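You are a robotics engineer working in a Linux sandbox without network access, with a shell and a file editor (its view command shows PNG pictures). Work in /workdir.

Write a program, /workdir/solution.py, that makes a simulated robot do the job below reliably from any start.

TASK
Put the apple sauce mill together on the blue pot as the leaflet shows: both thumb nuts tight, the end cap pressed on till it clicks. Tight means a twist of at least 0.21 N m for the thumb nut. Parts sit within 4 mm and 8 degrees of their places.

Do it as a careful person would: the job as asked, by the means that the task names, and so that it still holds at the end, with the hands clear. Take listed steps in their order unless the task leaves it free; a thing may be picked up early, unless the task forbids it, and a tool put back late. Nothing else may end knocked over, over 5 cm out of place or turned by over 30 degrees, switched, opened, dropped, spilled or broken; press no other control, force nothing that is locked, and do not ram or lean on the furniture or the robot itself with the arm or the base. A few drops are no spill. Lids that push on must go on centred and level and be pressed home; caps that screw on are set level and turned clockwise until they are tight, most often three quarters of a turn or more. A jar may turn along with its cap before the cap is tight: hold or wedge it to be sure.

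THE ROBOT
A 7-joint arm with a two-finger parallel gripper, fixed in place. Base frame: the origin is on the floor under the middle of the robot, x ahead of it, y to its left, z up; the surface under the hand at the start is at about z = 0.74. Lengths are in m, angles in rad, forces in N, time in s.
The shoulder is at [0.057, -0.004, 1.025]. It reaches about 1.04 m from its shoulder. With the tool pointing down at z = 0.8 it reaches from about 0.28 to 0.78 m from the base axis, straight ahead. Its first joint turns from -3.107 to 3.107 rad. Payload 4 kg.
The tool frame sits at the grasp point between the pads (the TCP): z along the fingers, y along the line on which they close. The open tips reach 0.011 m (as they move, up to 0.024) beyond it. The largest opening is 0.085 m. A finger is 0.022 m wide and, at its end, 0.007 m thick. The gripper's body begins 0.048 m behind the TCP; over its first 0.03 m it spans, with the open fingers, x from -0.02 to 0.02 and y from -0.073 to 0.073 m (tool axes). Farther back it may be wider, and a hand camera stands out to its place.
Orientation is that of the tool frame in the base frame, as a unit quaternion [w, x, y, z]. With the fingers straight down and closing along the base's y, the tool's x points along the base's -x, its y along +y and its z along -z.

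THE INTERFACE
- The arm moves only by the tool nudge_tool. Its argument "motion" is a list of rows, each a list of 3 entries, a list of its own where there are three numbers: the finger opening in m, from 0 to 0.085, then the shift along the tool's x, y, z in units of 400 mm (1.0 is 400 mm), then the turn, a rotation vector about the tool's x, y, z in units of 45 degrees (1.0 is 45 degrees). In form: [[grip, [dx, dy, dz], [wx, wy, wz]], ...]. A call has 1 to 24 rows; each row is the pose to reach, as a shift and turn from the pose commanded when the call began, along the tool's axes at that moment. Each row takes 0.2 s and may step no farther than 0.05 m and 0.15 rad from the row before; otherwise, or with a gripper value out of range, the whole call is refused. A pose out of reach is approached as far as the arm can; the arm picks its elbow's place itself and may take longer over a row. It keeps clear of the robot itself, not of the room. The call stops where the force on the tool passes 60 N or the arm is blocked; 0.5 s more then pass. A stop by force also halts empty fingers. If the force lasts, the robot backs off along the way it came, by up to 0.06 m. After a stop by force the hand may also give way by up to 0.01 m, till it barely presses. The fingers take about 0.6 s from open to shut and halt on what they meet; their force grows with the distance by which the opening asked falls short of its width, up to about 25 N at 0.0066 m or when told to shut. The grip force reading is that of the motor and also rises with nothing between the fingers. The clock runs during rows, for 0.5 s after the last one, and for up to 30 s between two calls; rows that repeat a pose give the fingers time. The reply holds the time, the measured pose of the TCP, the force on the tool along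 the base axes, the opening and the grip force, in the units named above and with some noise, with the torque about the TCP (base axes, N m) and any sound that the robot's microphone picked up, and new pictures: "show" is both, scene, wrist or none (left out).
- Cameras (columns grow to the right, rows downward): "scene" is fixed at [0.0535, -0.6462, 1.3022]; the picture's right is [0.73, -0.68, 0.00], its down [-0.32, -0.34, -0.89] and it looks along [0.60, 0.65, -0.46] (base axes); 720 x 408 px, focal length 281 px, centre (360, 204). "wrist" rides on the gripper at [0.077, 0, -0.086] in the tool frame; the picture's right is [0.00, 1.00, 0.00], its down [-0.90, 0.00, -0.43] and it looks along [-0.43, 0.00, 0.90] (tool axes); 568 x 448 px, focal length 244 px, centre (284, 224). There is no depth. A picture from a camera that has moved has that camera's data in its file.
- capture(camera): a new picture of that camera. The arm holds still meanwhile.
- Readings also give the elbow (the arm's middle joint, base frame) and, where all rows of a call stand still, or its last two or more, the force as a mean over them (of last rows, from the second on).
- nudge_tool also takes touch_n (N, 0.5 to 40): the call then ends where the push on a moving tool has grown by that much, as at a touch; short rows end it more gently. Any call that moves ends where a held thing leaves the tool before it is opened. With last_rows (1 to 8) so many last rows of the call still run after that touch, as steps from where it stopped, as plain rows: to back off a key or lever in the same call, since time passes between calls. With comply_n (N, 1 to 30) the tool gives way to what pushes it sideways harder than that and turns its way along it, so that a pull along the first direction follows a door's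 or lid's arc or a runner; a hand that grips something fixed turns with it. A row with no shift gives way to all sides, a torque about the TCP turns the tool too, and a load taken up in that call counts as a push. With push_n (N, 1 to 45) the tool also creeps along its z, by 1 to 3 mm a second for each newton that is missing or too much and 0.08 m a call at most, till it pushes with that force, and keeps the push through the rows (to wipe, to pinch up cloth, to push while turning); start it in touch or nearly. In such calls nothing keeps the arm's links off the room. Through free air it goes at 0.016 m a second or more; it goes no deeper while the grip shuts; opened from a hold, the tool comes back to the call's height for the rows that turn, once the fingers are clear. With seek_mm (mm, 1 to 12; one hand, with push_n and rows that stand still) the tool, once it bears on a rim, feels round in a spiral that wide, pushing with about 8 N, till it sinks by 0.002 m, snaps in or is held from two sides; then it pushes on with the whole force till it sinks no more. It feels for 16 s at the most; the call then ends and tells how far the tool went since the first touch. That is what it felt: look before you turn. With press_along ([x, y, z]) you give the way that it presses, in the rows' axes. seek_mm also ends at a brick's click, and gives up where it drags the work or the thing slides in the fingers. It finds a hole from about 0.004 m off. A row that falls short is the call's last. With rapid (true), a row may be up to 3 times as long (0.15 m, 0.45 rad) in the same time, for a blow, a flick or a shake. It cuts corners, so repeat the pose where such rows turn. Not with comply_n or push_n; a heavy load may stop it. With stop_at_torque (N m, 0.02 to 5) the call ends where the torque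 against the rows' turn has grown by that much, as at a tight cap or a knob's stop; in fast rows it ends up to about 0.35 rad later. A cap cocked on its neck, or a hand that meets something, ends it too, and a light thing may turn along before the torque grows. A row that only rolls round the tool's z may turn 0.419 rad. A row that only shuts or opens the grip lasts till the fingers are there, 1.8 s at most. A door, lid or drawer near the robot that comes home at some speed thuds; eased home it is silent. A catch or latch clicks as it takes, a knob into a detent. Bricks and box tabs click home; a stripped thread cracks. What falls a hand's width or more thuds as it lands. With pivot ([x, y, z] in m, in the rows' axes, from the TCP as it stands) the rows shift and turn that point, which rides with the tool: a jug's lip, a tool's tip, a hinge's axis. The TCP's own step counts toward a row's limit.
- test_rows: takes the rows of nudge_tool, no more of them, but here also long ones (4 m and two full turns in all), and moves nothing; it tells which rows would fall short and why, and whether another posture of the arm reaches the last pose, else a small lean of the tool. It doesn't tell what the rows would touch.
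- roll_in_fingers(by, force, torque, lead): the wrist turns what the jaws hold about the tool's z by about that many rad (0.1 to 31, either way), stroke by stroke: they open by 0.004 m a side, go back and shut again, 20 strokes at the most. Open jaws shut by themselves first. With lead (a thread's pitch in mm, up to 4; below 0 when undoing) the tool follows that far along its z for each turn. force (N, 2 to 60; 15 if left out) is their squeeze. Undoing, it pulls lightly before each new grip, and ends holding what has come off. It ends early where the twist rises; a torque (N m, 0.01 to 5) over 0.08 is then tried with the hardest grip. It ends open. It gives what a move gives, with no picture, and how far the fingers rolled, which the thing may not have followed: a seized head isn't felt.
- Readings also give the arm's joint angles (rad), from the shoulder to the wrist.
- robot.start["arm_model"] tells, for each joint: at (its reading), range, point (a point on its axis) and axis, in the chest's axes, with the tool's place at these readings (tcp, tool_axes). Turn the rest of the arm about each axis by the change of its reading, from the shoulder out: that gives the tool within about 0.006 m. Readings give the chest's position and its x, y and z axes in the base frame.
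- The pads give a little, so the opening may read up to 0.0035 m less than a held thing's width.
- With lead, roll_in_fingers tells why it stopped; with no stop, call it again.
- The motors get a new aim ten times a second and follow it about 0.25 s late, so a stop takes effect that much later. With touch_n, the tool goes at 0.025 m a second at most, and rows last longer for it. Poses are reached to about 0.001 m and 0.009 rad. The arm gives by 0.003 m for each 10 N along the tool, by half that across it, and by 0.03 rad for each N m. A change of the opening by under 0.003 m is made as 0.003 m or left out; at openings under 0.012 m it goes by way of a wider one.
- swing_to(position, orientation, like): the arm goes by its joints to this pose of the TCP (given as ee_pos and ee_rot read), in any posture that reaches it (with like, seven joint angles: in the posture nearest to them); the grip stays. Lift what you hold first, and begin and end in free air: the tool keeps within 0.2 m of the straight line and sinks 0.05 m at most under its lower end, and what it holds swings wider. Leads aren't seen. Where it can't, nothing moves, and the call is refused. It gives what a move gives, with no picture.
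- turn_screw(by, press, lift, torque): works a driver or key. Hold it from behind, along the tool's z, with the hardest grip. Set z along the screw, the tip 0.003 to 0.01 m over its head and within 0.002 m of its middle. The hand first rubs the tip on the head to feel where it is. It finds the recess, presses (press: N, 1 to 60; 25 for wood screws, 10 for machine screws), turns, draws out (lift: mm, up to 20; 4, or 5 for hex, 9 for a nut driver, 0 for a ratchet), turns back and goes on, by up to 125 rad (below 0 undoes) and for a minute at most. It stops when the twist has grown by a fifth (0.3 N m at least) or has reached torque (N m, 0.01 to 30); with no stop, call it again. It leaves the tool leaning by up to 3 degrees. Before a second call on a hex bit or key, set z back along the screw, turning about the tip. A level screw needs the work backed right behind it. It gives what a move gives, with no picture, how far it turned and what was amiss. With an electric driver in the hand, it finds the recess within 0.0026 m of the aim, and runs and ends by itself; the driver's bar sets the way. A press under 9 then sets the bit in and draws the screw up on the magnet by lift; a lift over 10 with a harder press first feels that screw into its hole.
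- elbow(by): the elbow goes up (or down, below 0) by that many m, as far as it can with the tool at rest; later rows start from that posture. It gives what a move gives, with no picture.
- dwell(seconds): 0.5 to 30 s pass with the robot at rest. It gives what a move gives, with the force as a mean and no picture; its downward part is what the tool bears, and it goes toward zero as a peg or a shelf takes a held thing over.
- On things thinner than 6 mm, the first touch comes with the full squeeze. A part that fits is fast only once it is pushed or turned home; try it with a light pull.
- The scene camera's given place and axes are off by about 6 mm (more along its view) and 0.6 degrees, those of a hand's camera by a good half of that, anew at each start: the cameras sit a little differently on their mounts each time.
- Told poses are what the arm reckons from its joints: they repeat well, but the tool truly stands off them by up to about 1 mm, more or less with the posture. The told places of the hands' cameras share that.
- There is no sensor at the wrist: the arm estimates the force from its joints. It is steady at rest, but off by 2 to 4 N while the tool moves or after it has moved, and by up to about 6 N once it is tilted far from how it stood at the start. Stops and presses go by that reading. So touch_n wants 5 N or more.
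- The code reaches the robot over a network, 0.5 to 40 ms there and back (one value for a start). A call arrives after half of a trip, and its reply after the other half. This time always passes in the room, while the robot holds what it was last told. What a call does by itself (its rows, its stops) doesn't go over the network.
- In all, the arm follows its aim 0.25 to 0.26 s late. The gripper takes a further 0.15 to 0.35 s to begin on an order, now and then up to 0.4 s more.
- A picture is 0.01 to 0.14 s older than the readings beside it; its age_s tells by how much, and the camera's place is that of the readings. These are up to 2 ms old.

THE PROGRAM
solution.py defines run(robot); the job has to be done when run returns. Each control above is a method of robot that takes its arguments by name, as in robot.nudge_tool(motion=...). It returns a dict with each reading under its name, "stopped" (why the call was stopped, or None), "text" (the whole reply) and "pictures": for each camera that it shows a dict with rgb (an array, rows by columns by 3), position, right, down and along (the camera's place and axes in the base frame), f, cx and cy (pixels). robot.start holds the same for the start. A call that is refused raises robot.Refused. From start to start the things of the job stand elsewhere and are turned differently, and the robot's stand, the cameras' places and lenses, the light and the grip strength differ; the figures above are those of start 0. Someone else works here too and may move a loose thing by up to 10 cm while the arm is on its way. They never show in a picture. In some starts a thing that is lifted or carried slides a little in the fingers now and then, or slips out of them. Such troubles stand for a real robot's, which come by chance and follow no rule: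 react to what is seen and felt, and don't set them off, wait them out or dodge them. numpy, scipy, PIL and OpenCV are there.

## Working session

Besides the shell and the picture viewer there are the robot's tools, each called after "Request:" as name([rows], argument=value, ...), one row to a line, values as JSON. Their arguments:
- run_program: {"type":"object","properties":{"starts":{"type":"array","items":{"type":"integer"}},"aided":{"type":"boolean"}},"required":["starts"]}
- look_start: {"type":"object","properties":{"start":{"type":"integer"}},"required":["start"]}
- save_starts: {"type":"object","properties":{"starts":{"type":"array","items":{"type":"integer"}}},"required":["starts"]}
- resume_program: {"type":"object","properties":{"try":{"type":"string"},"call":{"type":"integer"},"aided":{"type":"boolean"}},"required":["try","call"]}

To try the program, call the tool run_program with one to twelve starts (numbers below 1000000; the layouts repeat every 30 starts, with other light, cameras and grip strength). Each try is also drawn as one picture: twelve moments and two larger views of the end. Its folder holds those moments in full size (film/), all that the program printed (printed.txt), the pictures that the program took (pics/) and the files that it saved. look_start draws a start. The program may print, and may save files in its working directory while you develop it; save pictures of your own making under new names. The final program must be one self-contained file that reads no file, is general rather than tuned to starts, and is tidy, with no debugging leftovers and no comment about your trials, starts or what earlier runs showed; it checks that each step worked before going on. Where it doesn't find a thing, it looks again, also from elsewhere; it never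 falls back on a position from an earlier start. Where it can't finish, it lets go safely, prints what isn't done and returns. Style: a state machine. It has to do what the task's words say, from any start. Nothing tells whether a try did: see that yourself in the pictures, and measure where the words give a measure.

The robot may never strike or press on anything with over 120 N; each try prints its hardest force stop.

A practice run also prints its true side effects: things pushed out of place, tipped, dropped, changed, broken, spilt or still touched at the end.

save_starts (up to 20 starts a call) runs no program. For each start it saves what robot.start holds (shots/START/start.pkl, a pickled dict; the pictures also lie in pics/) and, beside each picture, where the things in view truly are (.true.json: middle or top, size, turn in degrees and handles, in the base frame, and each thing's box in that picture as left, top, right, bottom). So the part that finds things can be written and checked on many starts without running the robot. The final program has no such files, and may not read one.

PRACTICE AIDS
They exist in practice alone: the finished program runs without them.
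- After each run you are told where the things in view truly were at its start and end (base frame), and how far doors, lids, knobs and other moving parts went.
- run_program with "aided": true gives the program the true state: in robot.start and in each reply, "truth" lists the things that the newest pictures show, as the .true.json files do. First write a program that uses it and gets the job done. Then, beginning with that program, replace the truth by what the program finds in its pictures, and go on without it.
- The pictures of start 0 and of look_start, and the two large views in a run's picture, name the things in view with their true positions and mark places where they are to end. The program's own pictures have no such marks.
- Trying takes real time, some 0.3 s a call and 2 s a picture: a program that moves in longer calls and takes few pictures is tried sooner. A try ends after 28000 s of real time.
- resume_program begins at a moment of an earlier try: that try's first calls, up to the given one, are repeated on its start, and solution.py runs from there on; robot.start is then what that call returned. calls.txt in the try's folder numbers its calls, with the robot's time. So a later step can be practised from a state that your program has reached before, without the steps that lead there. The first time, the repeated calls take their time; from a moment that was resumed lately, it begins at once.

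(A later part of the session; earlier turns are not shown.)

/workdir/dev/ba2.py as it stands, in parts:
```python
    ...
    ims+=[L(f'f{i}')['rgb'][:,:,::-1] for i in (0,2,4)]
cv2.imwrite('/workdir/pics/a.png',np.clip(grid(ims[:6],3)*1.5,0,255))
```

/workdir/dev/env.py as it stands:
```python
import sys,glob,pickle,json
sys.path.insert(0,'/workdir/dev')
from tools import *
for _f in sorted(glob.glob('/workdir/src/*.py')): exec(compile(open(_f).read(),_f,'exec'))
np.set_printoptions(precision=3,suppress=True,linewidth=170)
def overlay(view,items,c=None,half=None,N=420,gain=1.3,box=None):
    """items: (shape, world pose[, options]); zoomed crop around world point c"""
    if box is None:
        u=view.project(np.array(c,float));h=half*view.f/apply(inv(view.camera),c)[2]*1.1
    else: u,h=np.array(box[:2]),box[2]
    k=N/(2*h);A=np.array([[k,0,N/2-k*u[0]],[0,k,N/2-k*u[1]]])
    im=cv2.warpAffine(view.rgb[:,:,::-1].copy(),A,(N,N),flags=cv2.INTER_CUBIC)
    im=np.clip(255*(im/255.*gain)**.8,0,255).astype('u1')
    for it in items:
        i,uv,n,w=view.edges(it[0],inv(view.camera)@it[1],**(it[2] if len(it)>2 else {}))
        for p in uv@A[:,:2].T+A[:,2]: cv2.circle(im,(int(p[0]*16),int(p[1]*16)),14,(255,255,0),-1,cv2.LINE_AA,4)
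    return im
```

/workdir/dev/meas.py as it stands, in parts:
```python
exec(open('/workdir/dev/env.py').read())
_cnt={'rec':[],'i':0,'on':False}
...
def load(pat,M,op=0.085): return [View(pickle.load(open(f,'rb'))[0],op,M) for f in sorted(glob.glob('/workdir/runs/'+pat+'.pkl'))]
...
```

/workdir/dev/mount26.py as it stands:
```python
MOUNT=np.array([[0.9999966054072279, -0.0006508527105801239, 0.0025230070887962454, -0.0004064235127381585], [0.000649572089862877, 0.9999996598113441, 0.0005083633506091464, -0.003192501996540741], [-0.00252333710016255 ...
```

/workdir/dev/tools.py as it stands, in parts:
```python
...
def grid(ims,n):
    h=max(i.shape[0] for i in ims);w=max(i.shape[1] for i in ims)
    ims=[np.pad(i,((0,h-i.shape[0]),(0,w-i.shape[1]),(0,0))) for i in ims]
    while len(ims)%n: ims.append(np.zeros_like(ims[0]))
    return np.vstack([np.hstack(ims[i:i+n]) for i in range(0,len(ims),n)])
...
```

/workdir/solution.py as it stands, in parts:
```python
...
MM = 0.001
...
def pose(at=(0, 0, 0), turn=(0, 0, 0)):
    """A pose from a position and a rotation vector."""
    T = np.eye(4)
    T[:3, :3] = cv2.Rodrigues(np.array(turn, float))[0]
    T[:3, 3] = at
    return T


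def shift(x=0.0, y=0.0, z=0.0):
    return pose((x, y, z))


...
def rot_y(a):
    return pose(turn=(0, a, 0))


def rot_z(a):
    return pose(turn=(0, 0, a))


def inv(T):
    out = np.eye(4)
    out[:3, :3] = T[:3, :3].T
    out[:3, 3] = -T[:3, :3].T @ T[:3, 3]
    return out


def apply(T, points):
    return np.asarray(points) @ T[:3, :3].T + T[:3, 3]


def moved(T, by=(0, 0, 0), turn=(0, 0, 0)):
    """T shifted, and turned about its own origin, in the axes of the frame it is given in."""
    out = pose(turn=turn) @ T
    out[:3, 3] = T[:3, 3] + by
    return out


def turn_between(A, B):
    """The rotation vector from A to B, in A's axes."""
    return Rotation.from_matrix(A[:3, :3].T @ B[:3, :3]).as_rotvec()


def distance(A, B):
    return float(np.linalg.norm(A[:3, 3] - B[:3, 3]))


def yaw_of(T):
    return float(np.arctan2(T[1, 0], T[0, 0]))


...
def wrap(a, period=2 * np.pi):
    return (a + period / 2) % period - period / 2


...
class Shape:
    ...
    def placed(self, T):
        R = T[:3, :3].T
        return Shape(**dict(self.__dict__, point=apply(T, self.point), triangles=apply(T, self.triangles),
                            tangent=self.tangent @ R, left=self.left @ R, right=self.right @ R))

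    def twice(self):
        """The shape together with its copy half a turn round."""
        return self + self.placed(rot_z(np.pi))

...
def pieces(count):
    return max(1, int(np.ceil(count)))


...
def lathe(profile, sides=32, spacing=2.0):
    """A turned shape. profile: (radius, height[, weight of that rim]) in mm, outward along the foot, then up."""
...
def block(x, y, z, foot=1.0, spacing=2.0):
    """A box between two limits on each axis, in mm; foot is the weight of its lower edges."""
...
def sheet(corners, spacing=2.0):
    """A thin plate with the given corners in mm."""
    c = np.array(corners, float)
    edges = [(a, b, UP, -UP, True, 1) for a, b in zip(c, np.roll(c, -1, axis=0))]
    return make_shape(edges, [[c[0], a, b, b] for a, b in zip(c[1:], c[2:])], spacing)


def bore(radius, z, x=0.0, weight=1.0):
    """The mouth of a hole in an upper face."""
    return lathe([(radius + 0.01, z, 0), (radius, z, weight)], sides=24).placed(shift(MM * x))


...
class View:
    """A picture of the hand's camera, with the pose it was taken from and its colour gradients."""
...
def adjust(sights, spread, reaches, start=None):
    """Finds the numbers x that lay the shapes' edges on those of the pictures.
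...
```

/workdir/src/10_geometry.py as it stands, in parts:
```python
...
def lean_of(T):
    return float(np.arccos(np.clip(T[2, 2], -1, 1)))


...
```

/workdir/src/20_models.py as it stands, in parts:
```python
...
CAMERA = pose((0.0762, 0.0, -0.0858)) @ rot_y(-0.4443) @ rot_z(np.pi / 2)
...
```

```bash
cd /workdir && cat >> src/20_models.py <<'EOF'


# ---------------------------------------------------------------- the parts (mm, from the foot's middle)

STUD = 104


def rounded_top(radius, top, fillet):
    return [(radius - fillet * (1 - np.cos(a)), top - fillet * (1 - np.sin(a)))
            for a in np.linspace(0, np.pi / 2, 4)] + [(0, top)]


def pot_shape():
    post = lathe([(7.5, 75.5), (7.5, 122), (3, 122), (3, 146, 0), (2, 147), (0, 147)], 16).placed(shift(STUD * MM))
    lug = block((78, 119), (-17, 17), (69, 75.5), foot=0.3) + post
    return lathe([(78, 0, 0.3), (78, 80), (73.3, 80), (73.3, 8, 0), (0, 8)], 48, 4) + lug.twice()


def hopper_shape():
    ear = sheet([(86, -13, 66), (119, -13, 66), (119, 13, 66), (86, 13, 66)]) + bore(4, 66, STUD)
    wall = [(55, 0, 0.3), (55, 12, 0), (87, 66), (84.5, 66), (52, 9, 0.5), (52, 2.5, 0.5), (43, 2.5), (43, 0, 0)]
    return lathe(wall, 48, 4) + ear.twice()


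def rotor_shape():
    blade = sheet([(12.2, -8, 17.5), (40.5, -24, 2), (47, 0, 14.5), (40, 24, 26), (10.5, 7, 26)])
    shaft = lathe([(0, 0), (3, 0, 0), (3, 17, 0), (12.5, 17), (12.5, 27), (5, 27), (5, 73), (0, 73)], 24)
    pin = lathe([(3, 84), (3, 94, 0), (2, 95), (0, 95)], 16)
    return shaft + block((-3.8, 3.8), (-3.8, 3.8), (73, 84)) + pin + blade.twice()


def crank_shape():
    hole = sheet([(-4.3, -4.3, 12.5), (4.3, -4.3, 12.5), (4.3, 4.3, 12.5), (-4.3, 4.3, 12.5)])
    knob = lathe([(7.3, 5.5), (12, 17.5)] + rounded_top(12, 42, 5), 24).placed(shift(63.3 * MM))
    return block((-11, 11), (-11, 11), (0, 12.5), 0.3) + hole + block((11, 72.5), (-7, 7), (0, 5.5), 0.3) + knob


SHAPES = {
    "pot": pot_shape(),
    "hopper": hopper_shape(),
    "disc": lathe([(0, 0), (51, 0, 0.3), (51, 3), (10, 3), (10, 20), (4.7, 20), (3.3, 19), (3.3, 8, 0), (0, 8)], 40, 3),
    "rotor": rotor_shape(),
    "sleeve": lathe([(5.5, 0), (10.5, 0), (10.5, 30), (6.5, 30), (5.5, 29), (5.5, 0, 0)], 24, 1.5),
    "bar": block((-119, 119), (-12, 12), (0, 10), 0.3) + bore(5.5, 10) + bore(3.6, 10, STUD).twice(),
    "nut": lathe([(3.2, 0), (7, 0, 0), (7, 4.7, 0), (13.7, 4.7), (13.7, 18), (3.2, 18), (3.2, 0, 0)], 24, 1.5)
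    + bore(6.3, 18),
    "crank": crank_shape(),
    "cap": lathe([(0, 0), (9.5, 0)] + rounded_top(9.5, 16, 2.7), 24, 1.5),
}
EOF
cat > src/40_hand.py <<'EOF'


# ---------------------------------------------------------------- the arm

SHOULDER = np.array([0.06, 0.0, 1.0247])
UPPER, FORE, WRIST = 0.4208, 0.3143, 0.3095
LOWEST = np.array([-3.0, -2.1, -3.0, 0.2, -2.95, -1.98, -2.95])
HIGHEST = np.array([3.0, 2.1, 3.0, 2.48, 2.95, 1.98, 2.95])
FLIP = np.diag([-1.0, -1.0, 1.0, 1.0])
DOWN = np.diag([1.0, -1.0, -1.0, 1.0])


def tool_at(at, heading, tilt=0.0):
    """The tool pointing down with the camera toward heading; tilt swings the fingers that way too."""
    return pose(at) @ rot_z(heading) @ rot_y(-tilt) @ DOWN


def bearing(at):
    return float(np.arctan2(at[1] - SHOULDER[1], at[0] - SHOULDER[0]))


def radius(at):
    return float(np.hypot(at[0] - SHOULDER[0], at[1] - SHOULDER[1]))


def joints_for(T):
    """The joint angles with the elbow straight up, or None where they leave their ranges."""
    w = T[:3, 3] - WRIST * T[:3, 2] - SHOULDER
    bend = (w @ w - UPPER ** 2 - FORE ** 2) / (2 * UPPER * FORE)
    if abs(bend) >= 1:
        return None
    q1, q4 = np.arctan2(w[1], w[0]), np.arccos(bend)
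    q2 = np.arctan2(np.hypot(w[0], w[1]), w[2]) - np.arctan2(FORE * np.sin(q4), UPPER + FORE * bend)
    M = (rot_z(q1) @ rot_y(q2 + q4)).T @ T @ FLIP
    q = np.array([q1, q2, 0, q4, -np.arctan2(M[1, 2], M[0, 2]), np.arccos(np.clip(M[2, 2], -1, 1)),
                  -np.arctan2(M[2, 1], -M[2, 0])])
    return q if np.all(q >= LOWEST) and np.all(q <= HIGHEST) else None


def between(A, B, step, turn):
    """Poses along the straight way from A to B, B included."""
    w = turn_between(A, B)
    n = pieces(max(distance(A, B) / step, np.linalg.norm(w) / turn))
    return [moved(A, (B - A)[:3, 3] * t, A[:3, :3] @ w * t) for t in np.arange(1, n + 1) / n]


class Hand:
    """The robot's controls in terms of poses in the base frame."""

    def __init__(self, robot):
        self.robot = robot
        self.mount = np.eye(4)
        self.bias = np.zeros(3)
        self.grip = 0.085
        self.take(robot.start)

    def take(self, reply):
        w, x, y, z = reply["ee_rot"]
        self.reading = pose(reply["ee_pos"], Rotation.from_quat([x, y, z, w]).as_rotvec())
        self.force = np.array(reply["ft_force"], float)
        self.width = reply["grip_width"]
        self.joints = np.array(reply["joint angles"], float)
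        self.stopped, self.text = reply.get("stopped"), reply.get("text", "")

    @property
    def tool(self):
        return moved(self.reading, self.bias)

    def look(self):
        """A picture of the hand's camera, whose told place also refines the tool's."""
        view = View(self.robot.capture(camera="wrist")["pictures"]["wrist"], self.width, self.mount)
        self.bias = (view.told @ inv(CAMERA))[:3, 3] - self.reading[:3, 3]
        return view

    def rows(self, poses, **options):
        """One call through the poses; False where it was stopped."""
        here = self.tool
        motion = [[float(self.grip), (apply(inv(here), T[:3, 3]) / 0.4).tolist(),
                   (turn_between(here, T) / (np.pi / 4)).tolist()] for T in poses]
        self.take(self.robot.nudge_tool(motion=motion, **options))
        return not self.stopped

    def line(self, goal, step=0.04, turn=0.13, rest=1, **options):
        """Goes straight to a pose; False where it was stopped."""
        while True:
            way = between(self.tool, goal, step, turn)
            if len(way) <= 20:
                return self.rows(way + [goal] * rest, **options)
            if not self.rows(way[:18], **options):
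                return False

    def set_grip(self, opening, rest=2):
        self.grip = opening
        self.rows([self.tool] * rest)

    def swing(self, goal):
        x, y, z, w = Rotation.from_matrix(goal[:3, :3]).as_quat().tolist()
        self.take(self.robot.swing_to(position=goal[:3, 3].tolist(), orientation=[w, x, y, z],
                                      like=joints_for(goal).tolist()))
EOF
cat > dev/build.sh <<'EOF'
#!/bin/bash
# usage: build.sh [extra files appended]
cd /workdir && cat src/*.py "$@" > solution.py && python -c "import ast;ast.parse(open('solution.py').read())" && wc -l solution.py
EOF
chmod +x dev/build.sh
cat > dev/x.py <<'EOF'


import pickle
np.set_printoptions(precision=2,suppress=True,linewidth=170)
NAMES={'mill pot':'pot','mill hopper':'hopper','sieve disc':'disc','mill rotor':'rotor','spacer sleeve':'sleeve','bridge bar':'bar','mill crank':'crank','thumb nut':'nut','end cap':'cap'}
def truths(tr):
    out={}
    for t in tr:
        n=NAMES.get(t['name'])
        if not n: continue
        T=pose(t['centre'][:2]+[t['foot_top_z'][0]],(0,0,np.radians(t['yaw'])))
        if n=='crank': T=T@shift(-.032)
        out.setdefault(n,[]).append(T)
    return out
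_n=[0]
def snap(h,name):
    o=h.robot.capture(camera='wrist');pc=o['pictures']['wrist']
    v=View(pc,h.width,h.mount);h.bias=(v.told@inv(CAMERA))[:3,3]-h.reading[:3,3]
    pickle.dump(dict(pc=pc,tool=h.tool,width=h.width,mount=h.mount,truth=o.get('truth')),open(f'{_n[0]:02d}{name}.pkl','wb'));_n[0]+=1
    h.truth=o.get('truth')
    return v
def fit(views,shape,T,spread,reaches=(4,3,2,1.5,1,.7),opt={}):
    x,sh,sd=adjust(lambda x:[(v,shape,inv(v.camera)@moved(T,x[:3],x[3:]),opt) for v in views],spread,reaches)
    print('   fit',x*1e3,'share %.2f'%sh,sd*1e3)
    return moved(T,x[:3],x[3:])
FLAT=(.003,.003,1e-5,1e-5,1e-5,.03)
def say(h,n): print(n,'tool',h.tool[:3,3]*1e3,'F',h.force,'w %.1f'%(h.width*1e3),h.stopped or '', '|', h.text[h.text.find('sound'):][:80] if 'sound' in h.text else '')
def tru(h,*ns):
    for t in h.truth or []:
        if NAMES.get(t['name']) in ns: print('      true',t['name'],t['centre'],t['yaw'],t['tilt'],t['foot_top_z'])
def up(T,z): return moved(T,(0,0,z))
def exact(h,T,n=2):
    for i in range(n):
        h.line(T,rest=2);v=h.look()
        e=np.r_[(T-h.tool)[:3,3],turn_between(h.tool,T)]*1e3
        print('   exact',e)
        if np.linalg.norm(e[:3])<.25: break
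    return v
EOF
cat > dev/ex4.py <<'EOF'
def run(robot):
    h=Hand(robot);h.mount=MOUNT
    P=truths(robot.start['truth']);print({k:[(T[:3,3],np.degrees(yaw_of(T))) for T in v] for k,v in P.items()})
    pot=P['pot'][0];hop=P['hopper'][0]
    az=bearing(pot[:3,3])
    T=tool_at(pot[:3,3]+[-.03,0,.22],az);h.swing(up(T,.03));h.line(T,rest=2);vs=[snap(h,'pot')]
    for d in(-1.3,1.3):
        h.line(tool_at(pot[:3,3]+[0,0,.22],az+d),rest=2);vs.append(snap(h,'pot'))
    pot=fit(vs,SHAPES['pot'],pot,FLAT)
    # hopper: near rim
    a=bearing(hop[:3,3])+np.pi-yaw_of(hop);print('rim angle',np.degrees(wrap(a)))
    a=np.sign(wrap(a))*np.pi/2
    W=np.radians(29.7)
    G=rot_z(a)@shift(.08575,0,.066)@rot_y(W)@rot_z(np.pi/2)@DOWN@shift(0,0,.002)
    print(G, joints_for(hop@G))
    h.line(up(h.tool,.03));h.line(up(hop@G,.15),rest=2);vs=[snap(h,'hop')]
    h.grip=.04
    h.line(hop@G@shift(z=-.06),rest=2);vs.append(snap(h,'hop'))
    hop=fit(vs,SHAPES['hopper'],hop,FLAT)
    exact(h,hop@G@shift(z=-.04));h.line(hop@G,step=.01,rest=2);say(h,'at');snap(h,'hopat')
    h.set_grip(0,4);say(h,'shut');snap(h,'hopshut');tru(h,'hopper')
    h.line(up(h.tool,.03),step=.01,rest=3);say(h,'lift');v=snap(h,'hoplift');tru(h,'hopper')
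    H=fit([v],SHAPES['hopper'],h.tool@inv(G),(.002,.002,.002,.03,.03,.03));G=inv(H)@h.tool
    goal=up(pot,.059)
    if (goal@G)[0,3]>pot[0,3]: goal=goal@rot_z(np.pi)
    h.line(up(h.tool,.10));h.line(up(goal@G,.06),rest=2);v=snap(h,'hophover');tru(h,'hopper','pot')
    H=fit([v],SHAPES['hopper'],h.tool@inv(G),(.002,.002,.002,.03,.03,.03));G=inv(H)@h.tool
    v=exact(h,up(goal@G,.030),3);v=snap(h,'hopnear');tru(h,'hopper','pot');say(h,'near')
    H=fit([v],SHAPES['hopper'],h.tool@inv(G),(.002,.002,.002,.03,.03,.03))
    fit([v],SHAPES['pot'],pot,FLAT,opt=dict(cover=SHAPES['hopper'].placed(H).triangles))
    h.line(up(goal@G,-.004),step=.003,touch_n=6);say(h,'down');print(h.text);print('left',(h.tool-goal@G)[:3,3]*1e3);snap(h,'hopdown');tru(h,'hopper','pot')
    h.set_grip(.02,3);h.line(h.tool@shift(z=-.06),step=.02);snap(h,'hopfree');tru(h,'hopper','pot')
EOF
python - <<'EOF'
import pickle
M=pickle.load(open('/workdir/dev/Ms.pkl','rb'))
open('/workdir/dev/mount26.py','w').write('MOUNT=np.array(%r)\n'%M[26].tolist())
EOF
dev/build.sh dev/x.py dev/mount26.py dev/ex4.py
```

```text
549 solution.py
```

Request:
run_program(starts=[26], aided=true)

```text
start 26: the program ran to its end; ended at 55 s after 43 calls; force stops 0; side effects: none; picture: runs/010_start26/film.png
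truly, at the start (base frame, m): mill pot middle [0.651, 0.051, 0.813], turned -89.0 degrees; mill hopper middle [0.631, 0.361, 0.773], turned -103.0 degrees; sieve disc middle [0.432, -0.068, 0.75], turned 155.0 degrees; mill rotor middle [0.403, -0.199, 0.787], turned -93.0 degrees; spacer sleeve middle [0.465, 0.167, 0.755], turned -129.0 degrees; bridge bar middle [0.357, 0.128, 0.745], turned 57.0 degrees; mill crank middle [0.547, -0.221, 0.761], turned 18.0 degrees; thumb nut middle [0.358, 0.269, 0.749], turned 83.0 degrees; thumb nut middle [0.457, 0.439, 0.749], turned -20.0 degrees
truly, at the end (base frame, m): mill pot middle [0.651, 0.051, 0.813], turned -89.0 degrees; mill hopper middle [0.563, 0.387, 0.773], turned -112.0 degrees; sieve disc middle [0.432, -0.068, 0.75], turned 155.0 degrees; mill rotor middle [0.403, -0.199, 0.787], turned -93.0 degrees; spacer sleeve middle [0.465, 0.167, 0.755], turned -129.0 degrees; bridge bar middle [0.357, 0.128, 0.745], turned 57.0 degrees; mill crank middle [0.547, -0.221, 0.761], turned 18.0 degrees; thumb nut middle [0.358, 0.269, 0.749], turned 83.0 degrees; thumb nut middle [0.457, 0.439, 0.749], turned -20.0 degrees; rotor rest middle [0.665, -0.155, 0.756], turned -90.0 degrees; apple sauce mill leaflet middle [0.893, 0.086, 0.873], turned -89.0 degrees; topping spoon middle [0.725, -0.34, 0.809], turned -90.0 degrees
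oat64(18.0))], 'nut': [(array([0.36, 0.27, 0.74]), np.float64(83.0)), (array([0.46, 0.44, 0.74]), np.float64(-20.0))]}
   fit [-1.02 -0.54 -0.    0.    0.   -0.97] share 0.61 [0.03 0.04 0.01 0.01 0.01 0.45]
rim angle -44.697936448997375
[[ 1.   -0.   -0.    0.  ]
 [ 0.   -0.87  0.5  -0.08]
 [-0.   -0.5  -0.87  0.06]
 [ 0.    0.    0.    1.  ]] None
   fit [ -1.55   0.22  -0.    -0.     0.   -15.64] share 0.52 [0.06 0.06 0.01 0.01 0.01 1.17]
   exact [-0.74 -0.09  0.27  4.68  5.53 -3.84]
   exact [-0.67 -0.14 -0.39 -1.82  1.08 -1.38]
at tool [546.8  381.38 804.3 ] F [-1.3  2.1 -0.1] w 40.0  | 
shut tool [546.39 381.6  805.19] F [-0.3  1.5  1.3] w 4.0  | 
      true mill hopper [0.63, 0.362, 0.773] -103.0 0 [0.74, 0.806]
lift tool [546.24 381.19 833.94] F [-0.1  1.2 -4.3] w 4.0  | 
      true mill hopper [0.629, 0.362, 0.8] -103.0 1 [0.765, 0.836]
   fit [  0.4   -1.02  -2.77 -23.24  -1.53 -21.69] share 0.31 [0.26 0.12 0.16 1.68 1.58 2.47]
      true mill pot [0.651, 0.051, 0.813] -89.0 0 [0.74, 0.887]
      true mill hopper [0.563, 0.387, 0.773] -112.0 0 [0.74, 0.806]
   fit [ 1.07 -0.8  -1.62  7.07 26.37  2.57] share 0.15 [0.47 0.18 0.29 2.81 2.52 4.55]
   exact [   2.96 -106.76  -31.5    22.34  -52.22  -83.22]
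   exact [   2.51 -101.97  -30.3    15.01  -45.85  -86.33]
   exact [  2.49 -96.89 -29.21  16.29 -49.46 -94.16]
      true mill pot [0.651, 0.051, 0.813] -89.0 0 [0.74, 0.887]
      true mill hopper [0.563, 0.387, 0.773] -112.0 0 [0.74, 0.806]
near tool [559.66 144.71 925.12] F [0.3 1.2 0. ] w 0.0  | 
   fit [-1.69 -0.02  0.7  -6.78 -1.02 19.45] share 0.17 [0.63 0.16 0.34 2.41 2.59 4.13]
   fit [ 0.12 -0.28 -0.   -0.    0.    2.48] share 0.60 [0.07 0.1  0.01 0.01 0.01 2.15]
down tool [562.56  47.51 862.92] F [ 0.   1.  -0.2] w 0.0  | 
clock: 51.6
ee_pos: [0.5635, 0.0486, 0.8632]
ee_rot: [-0.195, 0.694, -0.669, 0.179]
ft_force: [0.0, 1.0, -0.2]
wrist_torque: [-0.02, 0.03, -0.02]
grip_width: 0.0
grasp_force: 23.6
joint angles: [-0.07, 0.483, -0.237, 2.138, 1.627, 0.136, 3.047]
elbow: [0.2531, -0.019, 1.3981]
joints allow a turn about the tool's z of: [6.283, -1.396]
chest position: [0.0, -0.0002, 1.0247]
chest axes: [[1.0, 0.0, 0.0], [0.0, 1.0, 0.0], [0.0, 0.0, 1.0]]
left [ 0.41 -0.31 -2.99]
      true mill pot [0.651, 0.051, 0.813] -89.0 0 [0.74, 0.887]
      true mill hopper [0.563, 0.387, 0.773] -112.0 0 [0.74, 0.806]
      true mill pot [0.651, 0.051, 0.813] -89.0 0 [0.74, 0.887]
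      true mill hopper [0.563, 0.387, 0.773] -112.0 0 [0.74, 0.806]
```

View /workdir/runs/010_start26/film.png

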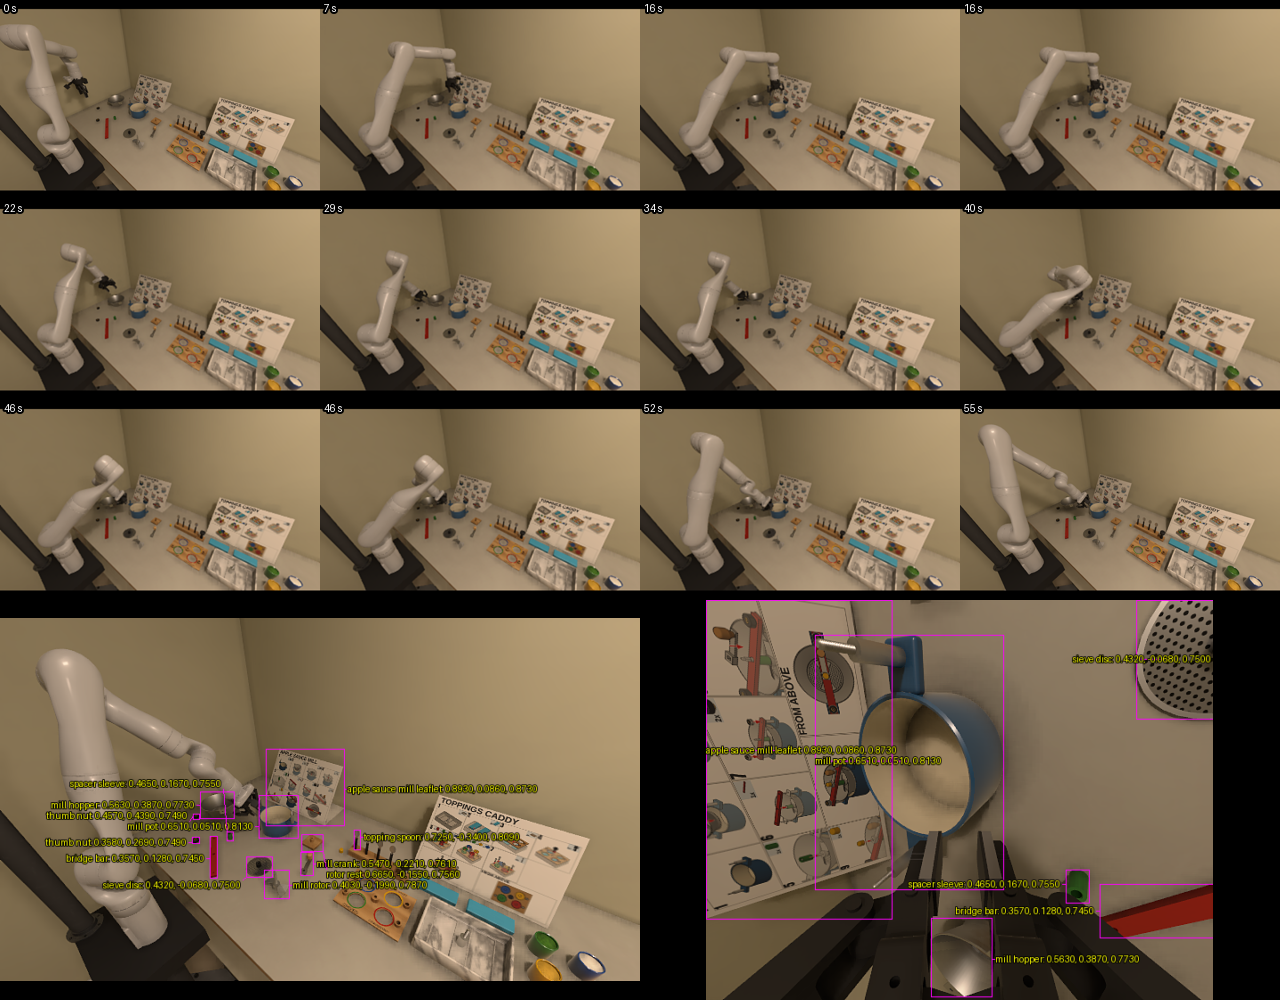

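```bash
cd /workdir && cat runs/010_start26/calls.txt | tr '\n' ';'; echo; cat runs/010_start26/printed.txt | head -30; cat > dev/show.py <<'EOF'
exec(open('/workdir/dev/env.py').read())
import os
fs=[f for p in sys.argv[2:] for f in sorted(glob.glob(f'/workdir/runs/{sys.argv[1]}*/{p}.pkl'))]
ims=[]
for f in fs:
    d=pickle.load(open(f,'rb'));im=np.clip(255*(d['pc']['rgb'][:,:,::-1]/255.*1.2)**.8,0,255).astype('u1').copy()
    cv2.putText(im,os.path.basename(f)[:-4],(4,16),0,.55,(0,255,255),1);ims.append(im)
cv2.imwrite('/workdir/pics/a.png',grid(ims,min(3,len(ims))))
EOF
python dev/show.py 010 '0[3-9]*'
```

```text
1 7.3 s swing_to;2 8.5 s nudge_tool;3 8.5 s capture;4 11.6 s nudge_tool;5 11.7 s capture;6 15.8 s nudge_tool;7 17.3 s nudge_tool;8 17.3 s capture;9 18.4 s nudge_tool;10 22.5 s nudge_tool;11 24.6 s nudge_tool;12 24.6 s capture;13 26.2 s nudge_tool;14 26.2 s capture;15 27.4 s nudge_tool;16 27.4 s capture;17 28.5 s nudge_tool;18 28.5 s capture;19 30.5 s nudge_tool;20 30.5 s capture;21 32.4 s nudge_tool;22 32.5 s capture;23 34.4 s nudge_tool;24 34.4 s capture;25 35.6 s nudge_tool;26 38.0 s nudge_tool;27 38.0 s capture;28 38.8 s nudge_tool;29 38.8 s capture;30 39.5 s nudge_tool;31 39.6 s capture;32 40.3 s nudge_tool;33 40.3 s capture;34 40.4 s capture;35 42.4 s nudge_tool;36 44.1 s nudge_tool;37 45.8 s nudge_tool;38 49.9 s nudge_tool;39 51.6 s nudge_tool;40 51.7 s capture;41 53.2 s nudge_tool;42 55.2 s nudge_tool;43 55.3 s capture;
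{'pot': [(array([0.65, 0.05, 0.74]), np.float64(-89.0))], 'hopper': [(array([0.63, 0.36, 0.74]), np.float64(-103.0))], 'disc': [(array([ 0.43, -0.07,  0.74]), np.float64(155.0))], 'rotor': [(array([ 0.4 , -0.2 ,  0.74]), np.float64(-93.0))], 'sleeve': [(array([0.47, 0.17, 0.74]), np.float64(-129.0))], 'bar': [(array([0.36, 0.13, 0.74]), np.float64(57.00000000000001))], 'crank': [(array([ 0.52, -0.23,  0.74]), np.float64(18.0))], 'nut': [(array([0.36, 0.27, 0.74]), np.float64(83.0)), (array([0.46, 0.44, 0.74]), np.float64(-20.0))]}
   fit [-1.02 -0.54 -0.    0.    0.   -0.97] share 0.61 [0.03 0.04 0.01 0.01 0.01 0.45]
rim angle -44.697936448997375
[[ 1.   -0.   -0.    0.  ]
 [ 0.   -0.87  0.5  -0.08]
 [-0.   -0.5  -0.87  0.06]
 [ 0.    0.    0.    1.  ]] None
   fit [ -1.55   0.22  -0.    -0.     0.   -15.64] share 0.52 [0.06 0.06 0.01 0.01 0.01 1.17]
   exact [-0.74 -0.09  0.27  4.68  5.53 -3.84]
   exact [-0.67 -0.14 -0.39 -1.82  1.08 -1.38]
at tool [546.8  381.38 804.3 ] F [-1.3  2.1 -0.1] w 40.0  | 
shut tool [546.39 381.6  805.19] F [-0.3  1.5  1.3] w 4.0  | 
      true mill hopper [0.63, 0.362, 0.773] -103.0 0 [0.74, 0.806]
lift tool [546.24 381.19 833.94] F [-0.1  1.2 -4.3] w 4.0  | 
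      true mill hopper [0.629, 0.362, 0.8] -103.0 1 [0.765, 0.836]
   fit [  0.4   -1.02  -2.77 -23.24  -1.53 -21.69] share 0.31 [0.26 0.12 0.16 1.68 1.58 2.47]
      true mill pot [0.651, 0.051, 0.813] -89.0 0 [0.74, 0.887]
      true mill hopper [0.563, 0.387, 0.773] -112.0 0 [0.74, 0.806]
   fit [ 1.07 -0.8  -1.62  7.07 26.37  2.57] share 0.15 [0.47 0.18 0.29 2.81 2.52 4.55]
   exact [   2.96 -106.76  -31.5    22.34  -52.22  -83.22]
   exact [   2.51 -101.97  -30.3    15.01  -45.85  -86.33]
   exact [  2.49 -96.89 -29.21  16.29 -49.46 -94.16]
      true mill pot [0.651, 0.051, 0.813] -89.0 0 [0.74, 0.887]
      true mill hopper [0.563, 0.387, 0.773] -112.0 0 [0.74, 0.806]
near tool [559.66 144.71 925.12] F [0.3 1.2 0. ] w 0.0  | 
   fit [-1.69 -0.02  0.7  -6.78 -1.02 19.45] share 0.17 [0.63 0.16 0.34 2.41 2.59 4.13]
   fit [ 0.12 -0.28 -0.   -0.    0.    2.48] share 0.60 [0.07 0.1  0.01 0.01 0.01 2.15]
down tool [562.56  47.51 862.92] F [ 0.   1.  -0.2] w 0.0  | 
clock: 51.6
ee_pos: [0.5635, 0.0486, 0.8632]
```

View /workdir/pics/a.png

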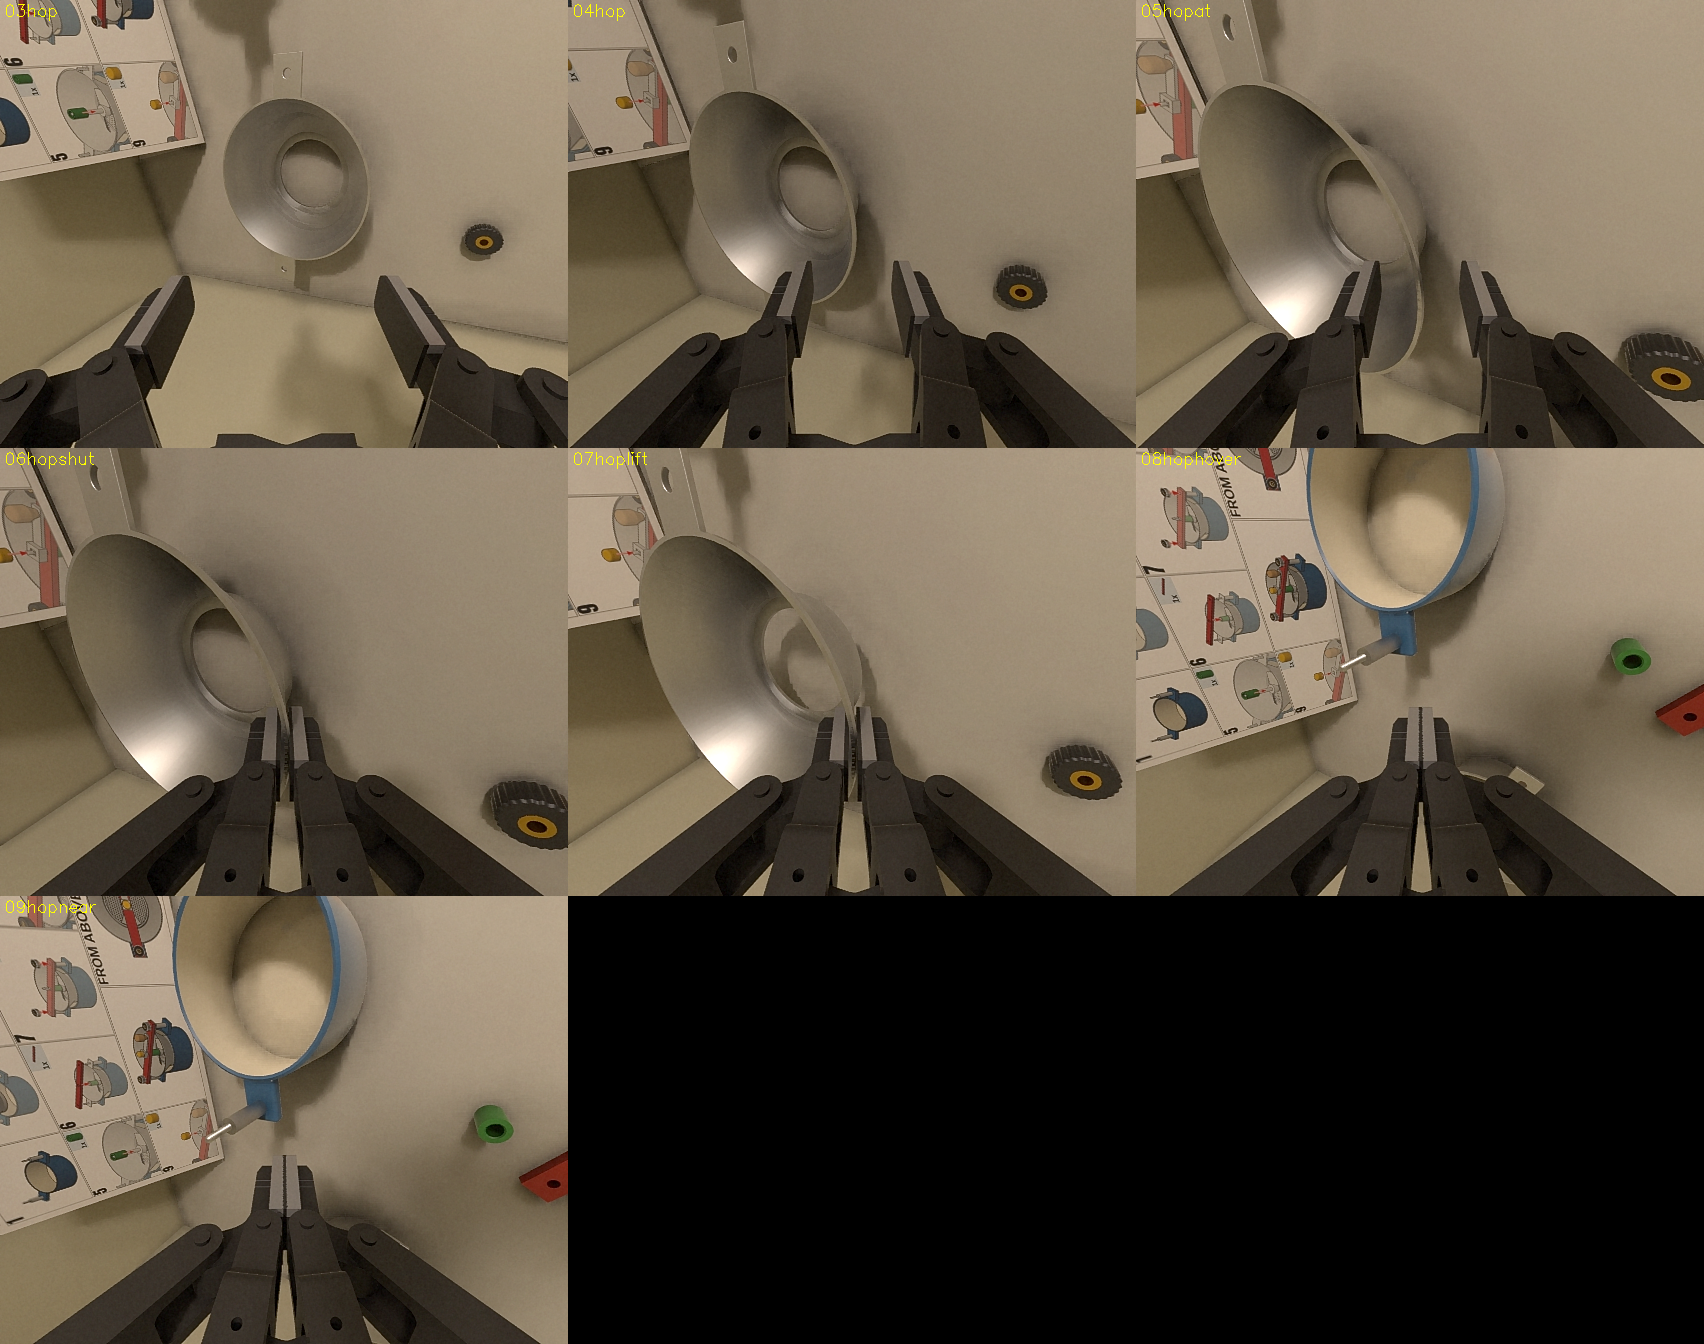

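```bash
cd /workdir && python - <<'EOF'
import re
s=open('src/40_hand.py').read()
a=s.index('def joints_for');b=s.index('def between')
s=s[:a]+'''def joints_for(T):
    """The least strained joint angles with the elbow straight up, or None where they leave their ranges."""
    w = T[:3, 3] - WRIST * T[:3, 2] - SHOULDER
    bend = (w @ w - UPPER ** 2 - FORE ** 2) / (2 * UPPER * FORE)
    if abs(bend) >= 1:
        return None
    q1, q4 = np.arctan2(w[1], w[0]), np.arccos(bend)
    q2 = np.arctan2(np.hypot(w[0], w[1]), w[2]) - np.arctan2(FORE * np.sin(q4), UPPER + FORE * bend)
    M = (rot_z(q1) @ rot_y(q2 + q4)).T @ T @ FLIP
    options = [np.array([q1, q2, 0, q4, -np.arctan2(s * M[1, 2], s * M[0, 2]), s * np.arccos(np.clip(M[2, 2], -1, 1)),
                         -np.arctan2(s * M[2, 1], -s * M[2, 0])]) for s in (1, -1)]
    options = [q for q in options if np.all(q >= LOWEST) and np.all(q <= HIGHEST)]
    return min(options, key=strain, default=None)


def strain(q):
    return 0.2 * q[4] ** 2 + 0.1 * q[6] ** 2


def tool_for(q):
    return (pose(SHOULDER) @ rot_z(q[0]) @ rot_y(q[1]) @ shift(z=UPPER) @ rot_z(-q[2]) @ rot_y(q[3]) @ shift(z=FORE)
            @ rot_z(-q[4]) @ rot_y(q[5]) @ shift(z=WRIST) @ rot_z(-q[6]) @ FLIP)


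'''+s[b:]
open('src/40_hand.py','w').write(s)
EOF
cat > dev/ex4.py <<'EOF'
def go(h,T):
    h.swing(T);print('   swing',h.joints,joints_for(T),(h.tool-T)[:3,3]*1e3,h.stopped or '')
def inhand(h,v,name,G,spread=(.002,.002,.002,.03,.03,.03)):
    H=fit([v],SHAPES[name],h.tool@inv(G),spread);print('   lean',np.degrees(lean_of(H)));return inv(H)@h.tool
def run(robot):
    h=Hand(robot);h.mount=MOUNT
    P=truths(robot.start['truth'])
    pot=P['pot'][0];hop=P['hopper'][0]
    az=bearing(pot[:3,3])
    T=tool_at(pot[:3,3]+[-.03,0,.22],az);h.swing(up(T,.03));h.line(T,rest=2);vs=[snap(h,'pot')]
    for d in(-1.3,1.3):
        h.line(tool_at(pot[:3,3]+[0,0,.22],az+d),rest=2);vs.append(snap(h,'pot'))
    pot=fit(vs,SHAPES['pot'],pot,FLAT)
    h.line(up(h.tool,.03))
    vs=[]
    for d in(1.2,0,-1.2):
        T=tool_at(hop[:3,3]+[-.02,-.01,.17],bearing(hop[:3,3])+d)
        if not vs: go(h,up(T,.03))
        h.line(T,rest=2);vs.append(snap(h,'hop'))
    hop=fit(vs,SHAPES['hopper'],hop,FLAT)
    W=np.radians(29.7);best=[]
    for a in np.radians(np.r_[50:131:10,-130:-49:10]):
      for r in(1,-1):
        G=rot_z(a)@shift(.08575,0,.066)@rot_y(W)@rot_z(r*np.pi/2)@DOWN@shift(0,0,.002)
        for g in(0,np.pi):
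            goal=up(pot,.059)@rot_z(g);qs=[joints_for(T) for T in(hop@G,up(hop@G,.1),goal@G,up(goal@G,.1))]
            if all(q is not None for q in qs): best.append((sum(strain(q) for q in qs)+np.cos(a)**2+np.abs(qs[0]-qs[2]).max(),a,G,goal,qs))
    c,a,G,goal,qs=min(best,key=lambda b:b[0]);print(c,np.degrees(a),np.array(qs))
    go(h,up(hop@G,.12))
    h.grip=.03
    h.line(hop@G@shift(z=-.06),rest=2);vs.append(snap(h,'hop'))
    exact(h,hop@G@shift(z=-.04));h.line(hop@G,step=.01,rest=2);say(h,'at');v=snap(h,'hopat');inhand(h,v,'hopper',G)
    h.set_grip(0,4);say(h,'shut');v=snap(h,'hopshut');tru(h,'hopper');inhand(h,v,'hopper',G)
    h.line(up(h.tool,.03),step=.01,rest=3);say(h,'lift');v=snap(h,'hoplift');tru(h,'hopper')
    G=inhand(h,v,'hopper',G)
    h.line(up(h.tool,.13));say(h,'high');go(h,up(goal@G,.10));say(h,'over');h.line(up(goal@G,.06),rest=2);v=snap(h,'hophover');tru(h,'hopper','pot')
    G=inhand(h,v,'hopper',G)
    v=exact(h,up(goal@G,.030),3);v=snap(h,'hopnear');tru(h,'hopper','pot');say(h,'near')
    H=fit([v],SHAPES['hopper'],h.tool@inv(G),(.002,.002,.002,.03,.03,.03))
    fit([v],SHAPES['pot'],pot,FLAT,opt=dict(cover=SHAPES['hopper'].placed(H).triangles))
    h.line(up(goal@G,-.004),step=.003,touch_n=6);say(h,'down');print('left',(h.tool-goal@G)[:3,3]*1e3);snap(h,'hopdown');tru(h,'hopper','pot')
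    h.set_grip(.02,3);h.line(h.tool@shift(z=-.06),step=.02);snap(h,'hopfree');tru(h,'hopper','pot')
EOF
dev/build.sh dev/x.py dev/mount26.py dev/ex4.py
```

```text
569 solution.py
```

Request:
run_program(starts=[26], aided=true)

```text
start 26: the program ran to its end; ended at 58 s after 41 calls; force stops 0; side effects: none; picture: runs/011_start26/film.png
truly, at the start (base frame, m): mill pot middle [0.651, 0.051, 0.813], turned -89.0 degrees; mill hopper middle [0.631, 0.361, 0.773], turned -103.0 degrees; sieve disc middle [0.432, -0.068, 0.75], turned 155.0 degrees; mill rotor middle [0.403, -0.199, 0.787], turned -93.0 degrees; spacer sleeve middle [0.465, 0.167, 0.755], turned -129.0 degrees; bridge bar middle [0.357, 0.128, 0.745], turned 57.0 degrees; mill crank middle [0.547, -0.221, 0.761], turned 18.0 degrees; thumb nut middle [0.358, 0.269, 0.749], turned 83.0 degrees; thumb nut middle [0.457, 0.439, 0.749], turned -20.0 degrees
truly, at the end (base frame, m): mill pot middle [0.651, 0.051, 0.813], turned -89.0 degrees; mill hopper middle [0.65, 0.052, 0.832], turned -89.0 degrees; sieve disc middle [0.432, -0.068, 0.75], turned 155.0 degrees; mill rotor middle [0.403, -0.199, 0.787], turned -93.0 degrees; spacer sleeve middle [0.465, 0.167, 0.755], turned -129.0 degrees; bridge bar middle [0.357, 0.128, 0.745], turned 57.0 degrees; mill crank middle [0.547, -0.221, 0.761], turned 18.0 degrees; thumb nut middle [0.358, 0.269, 0.749], turned 83.0 degrees; thumb nut middle [0.457, 0.439, 0.749], turned -20.0 degrees; rotor rest middle [0.665, -0.155, 0.756], turned -90.0 degrees; apple sauce mill leaflet middle [0.893, 0.086, 0.873], turned -89.0 degrees
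69  0.02  1.51  1.19] [ 0.57  0.94  0.    0.7  -0.    1.5   1.2 ] [-0.02 -0.75  0.35] 
   fit [-1.72  0.51 -0.   -0.   -0.   -1.87] share 0.50 [0.04 0.04 0.01 0.01 0.01 0.74]
1.3099536798146267 -100.0 [[ 0.91  0.92  0.    1.36  0.69  0.85 -0.21]
 [ 0.91  0.79  0.    1.28  0.6   1.02 -0.05]
 [ 0.24  0.49  0.    2.09  1.16  0.21  0.06]
 [ 0.24  0.29  0.    1.96  0.46  0.46  0.8 ]]
   swing [ 0.92  0.76  0.01  1.25  0.58  1.06 -0.02] [ 0.91  0.76  0.    1.25  0.58  1.06 -0.02] [-0.8  -0.48  0.16] 
   exact [ 0.1   0.01 -0.14 -0.42 -2.36  0.41]
at tool [551.29 394.35 804.85] F [ 1.   1.1 -0.5] w 30.0  | 
   fit [ 0.7  -1.26 -1.1  -1.37  0.61  2.3 ] share 0.60 [0.09 0.08 0.07 0.76 0.88 1.41]
   lean 0.03199466173762071
shut tool [551.6  394.75 805.25] F [2.3 0.6 0.8] w 2.3  | 
      true mill hopper [0.63, 0.362, 0.773] -104.0 0 [0.74, 0.806]
   fit [-0.48 -1.   -1.72 -1.26  3.6  -4.48] share 0.58 [0.18 0.11 0.1  0.95 1.05 1.43]
   lean 0.16759685602569038
lift tool [550.73 394.92 834.13] F [ 1.1  1.  -3.9] w 2.3  | 
      true mill hopper [0.629, 0.362, 0.8] -104.0 1 [0.765, 0.835]
   fit [-1.13 -1.04 -2.93  6.11 17.45 -8.26] share 0.56 [0.19 0.11 0.12 1.   1.14 1.5 ]
   lean 1.2317787937928257
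high tool [551.13 395.42 964.1 ] F [-0.2  1.5 -3.5] w 2.3  | 
   swing [ 0.23  0.28 -0.03  1.97  0.51  0.43  0.76] [0.25 0.28 0.   1.97 0.49 0.43 0.77] [-1.24  1.22  0.18] 
over tool [564.53  65.72 964.8 ] F [-0.6  0.7 -1.9] w 2.3  | 
      true mill pot [0.651, 0.051, 0.813] -89.0 0 [0.74, 0.887]
      true mill hopper [0.65, 0.05, 0.892] -89.0 0 [0.859, 0.926]
   fit [ 0.24 -0.13 -0.58 -1.29  2.99 -2.69] share 0.64 [0.24 0.08 0.13 0.95 1.05 1.49]
   lean 0.11766830176528034
   exact [-0.17 -0.11 -0.29 -1.6   2.22 -1.22]
   exact [-0.16 -0.09 -0.11 -1.6   2.22 -1.22]
      true mill pot [0.651, 0.051, 0.813] -89.0 0 [0.74, 0.887]
      true mill hopper [0.65, 0.051, 0.863] -89.0 0 [0.83, 0.896]
near tool [565.46  64.41 895.08] F [ 0.9  2.6 -3.8] w 2.3  | 
   fit [-0.01 -0.12 -0.02 -0.51 -1.03 -1.15] share 0.61 [0.25 0.09 0.13 1.03 1.13 1.63]
   fit [ 0.36 -0.63 -0.   -0.    0.    2.73] share 0.60 [0.08 0.04 0.01 0.01 0.01 1.25]
down tool [566.16  64.51 862.48] F [1.5 1.9 0.7] w 2.3  | 
left [ 0.86  0.19 -2.49]
      true mill pot [0.651, 0.051, 0.813] -89.0 0 [0.74, 0.887]
      true mill hopper [0.651, 0.052, 0.832] -89.0 1 [0.797, 0.867]
      true mill pot [0.651, 0.051, 0.813] -89.0 0 [0.74, 0.887]
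      true mill hopper [0.65, 0.052, 0.832] -89.0 0 [0.799, 0.865]
```

```bash
cd /workdir; head -22 runs/011_start26/printed.txt; cat runs/011_start26/calls.txt | tr '\n' ';' | sed 's/nudge_tool/n/g;s/capture/c/g'
```

```text
   fit [-1.02 -0.54 -0.    0.    0.   -0.97] share 0.61 [0.03 0.04 0.01 0.01 0.01 0.45]
   swing [ 0.56  0.95 -0.02  0.69  0.02  1.51  1.19] [ 0.57  0.94  0.    0.7  -0.    1.5   1.2 ] [-0.02 -0.75  0.35] 
   fit [-1.72  0.51 -0.   -0.   -0.   -1.87] share 0.50 [0.04 0.04 0.01 0.01 0.01 0.74]
1.3099536798146267 -100.0 [[ 0.91  0.92  0.    1.36  0.69  0.85 -0.21]
 [ 0.91  0.79  0.    1.28  0.6   1.02 -0.05]
 [ 0.24  0.49  0.    2.09  1.16  0.21  0.06]
 [ 0.24  0.29  0.    1.96  0.46  0.46  0.8 ]]
   swing [ 0.92  0.76  0.01  1.25  0.58  1.06 -0.02] [ 0.91  0.76  0.    1.25  0.58  1.06 -0.02] [-0.8  -0.48  0.16] 
   exact [ 0.1   0.01 -0.14 -0.42 -2.36  0.41]
at tool [551.29 394.35 804.85] F [ 1.   1.1 -0.5] w 30.0  | 
   fit [ 0.7  -1.26 -1.1  -1.37  0.61  2.3 ] share 0.60 [0.09 0.08 0.07 0.76 0.88 1.41]
   lean 0.03199466173762071
shut tool [551.6  394.75 805.25] F [2.3 0.6 0.8] w 2.3  | 
      true mill hopper [0.63, 0.362, 0.773] -104.0 0 [0.74, 0.806]
   fit [-0.48 -1.   -1.72 -1.26  3.6  -4.48] share 0.58 [0.18 0.11 0.1  0.95 1.05 1.43]
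   lean 0.16759685602569038
lift tool [550.73 394.92 834.13] F [ 1.1  1.  -3.9] w 2.3  | 
      true mill hopper [0.629, 0.362, 0.8] -104.0 1 [0.765, 0.835]
   fit [-1.13 -1.04 -2.93  6.11 17.45 -8.26] share 0.56 [0.19 0.11 0.12 1.   1.14 1.5 ]
   lean 1.2317787937928257
high tool [551.13 395.42 964.1 ] F [-0.2  1.5 -3.5] w 2.3  | 
   swing [ 0.23  0.28 -0.03  1.97  0.51  0.43  0.76] [0.25 0.28 0.   1.97 0.49 0.43 0.77] [-1.24  1.22  0.18] 
1 7.3 s swing_to;2 8.5 s n;3 8.5 s c;4 11.6 s n;5 11.7 s c;6 15.8 s n;7 17.3 s n;8 17.3 s c;9 18.4 s n;10 21.3 s swing_to;11 22.4 s n;12 22.5 s c;13 25.4 s n;14 25.4 s c;15 29.1 s n;16 29.1 s c;17 32.9 s swing_to;18 34.7 s n;19 34.8 s c;20 35.9 s n;21 35.9 s c;22 37.9 s n;23 37.9 s c;24 39.9 s n;25 39.9 s c;26 41.8 s n;27 41.9 s c;28 43.4 s n;29 46.2 s swing_to;30 48.3 s n;31 48.3 s c;32 49.5 s n;33 49.5 s c;34 50.6 s n;35 50.7 s c;36 50.7 s c;37 53.9 s n;38 53.9 s c;39 56.2 s n;40 57.5 s n;41 57.5 s c;
```

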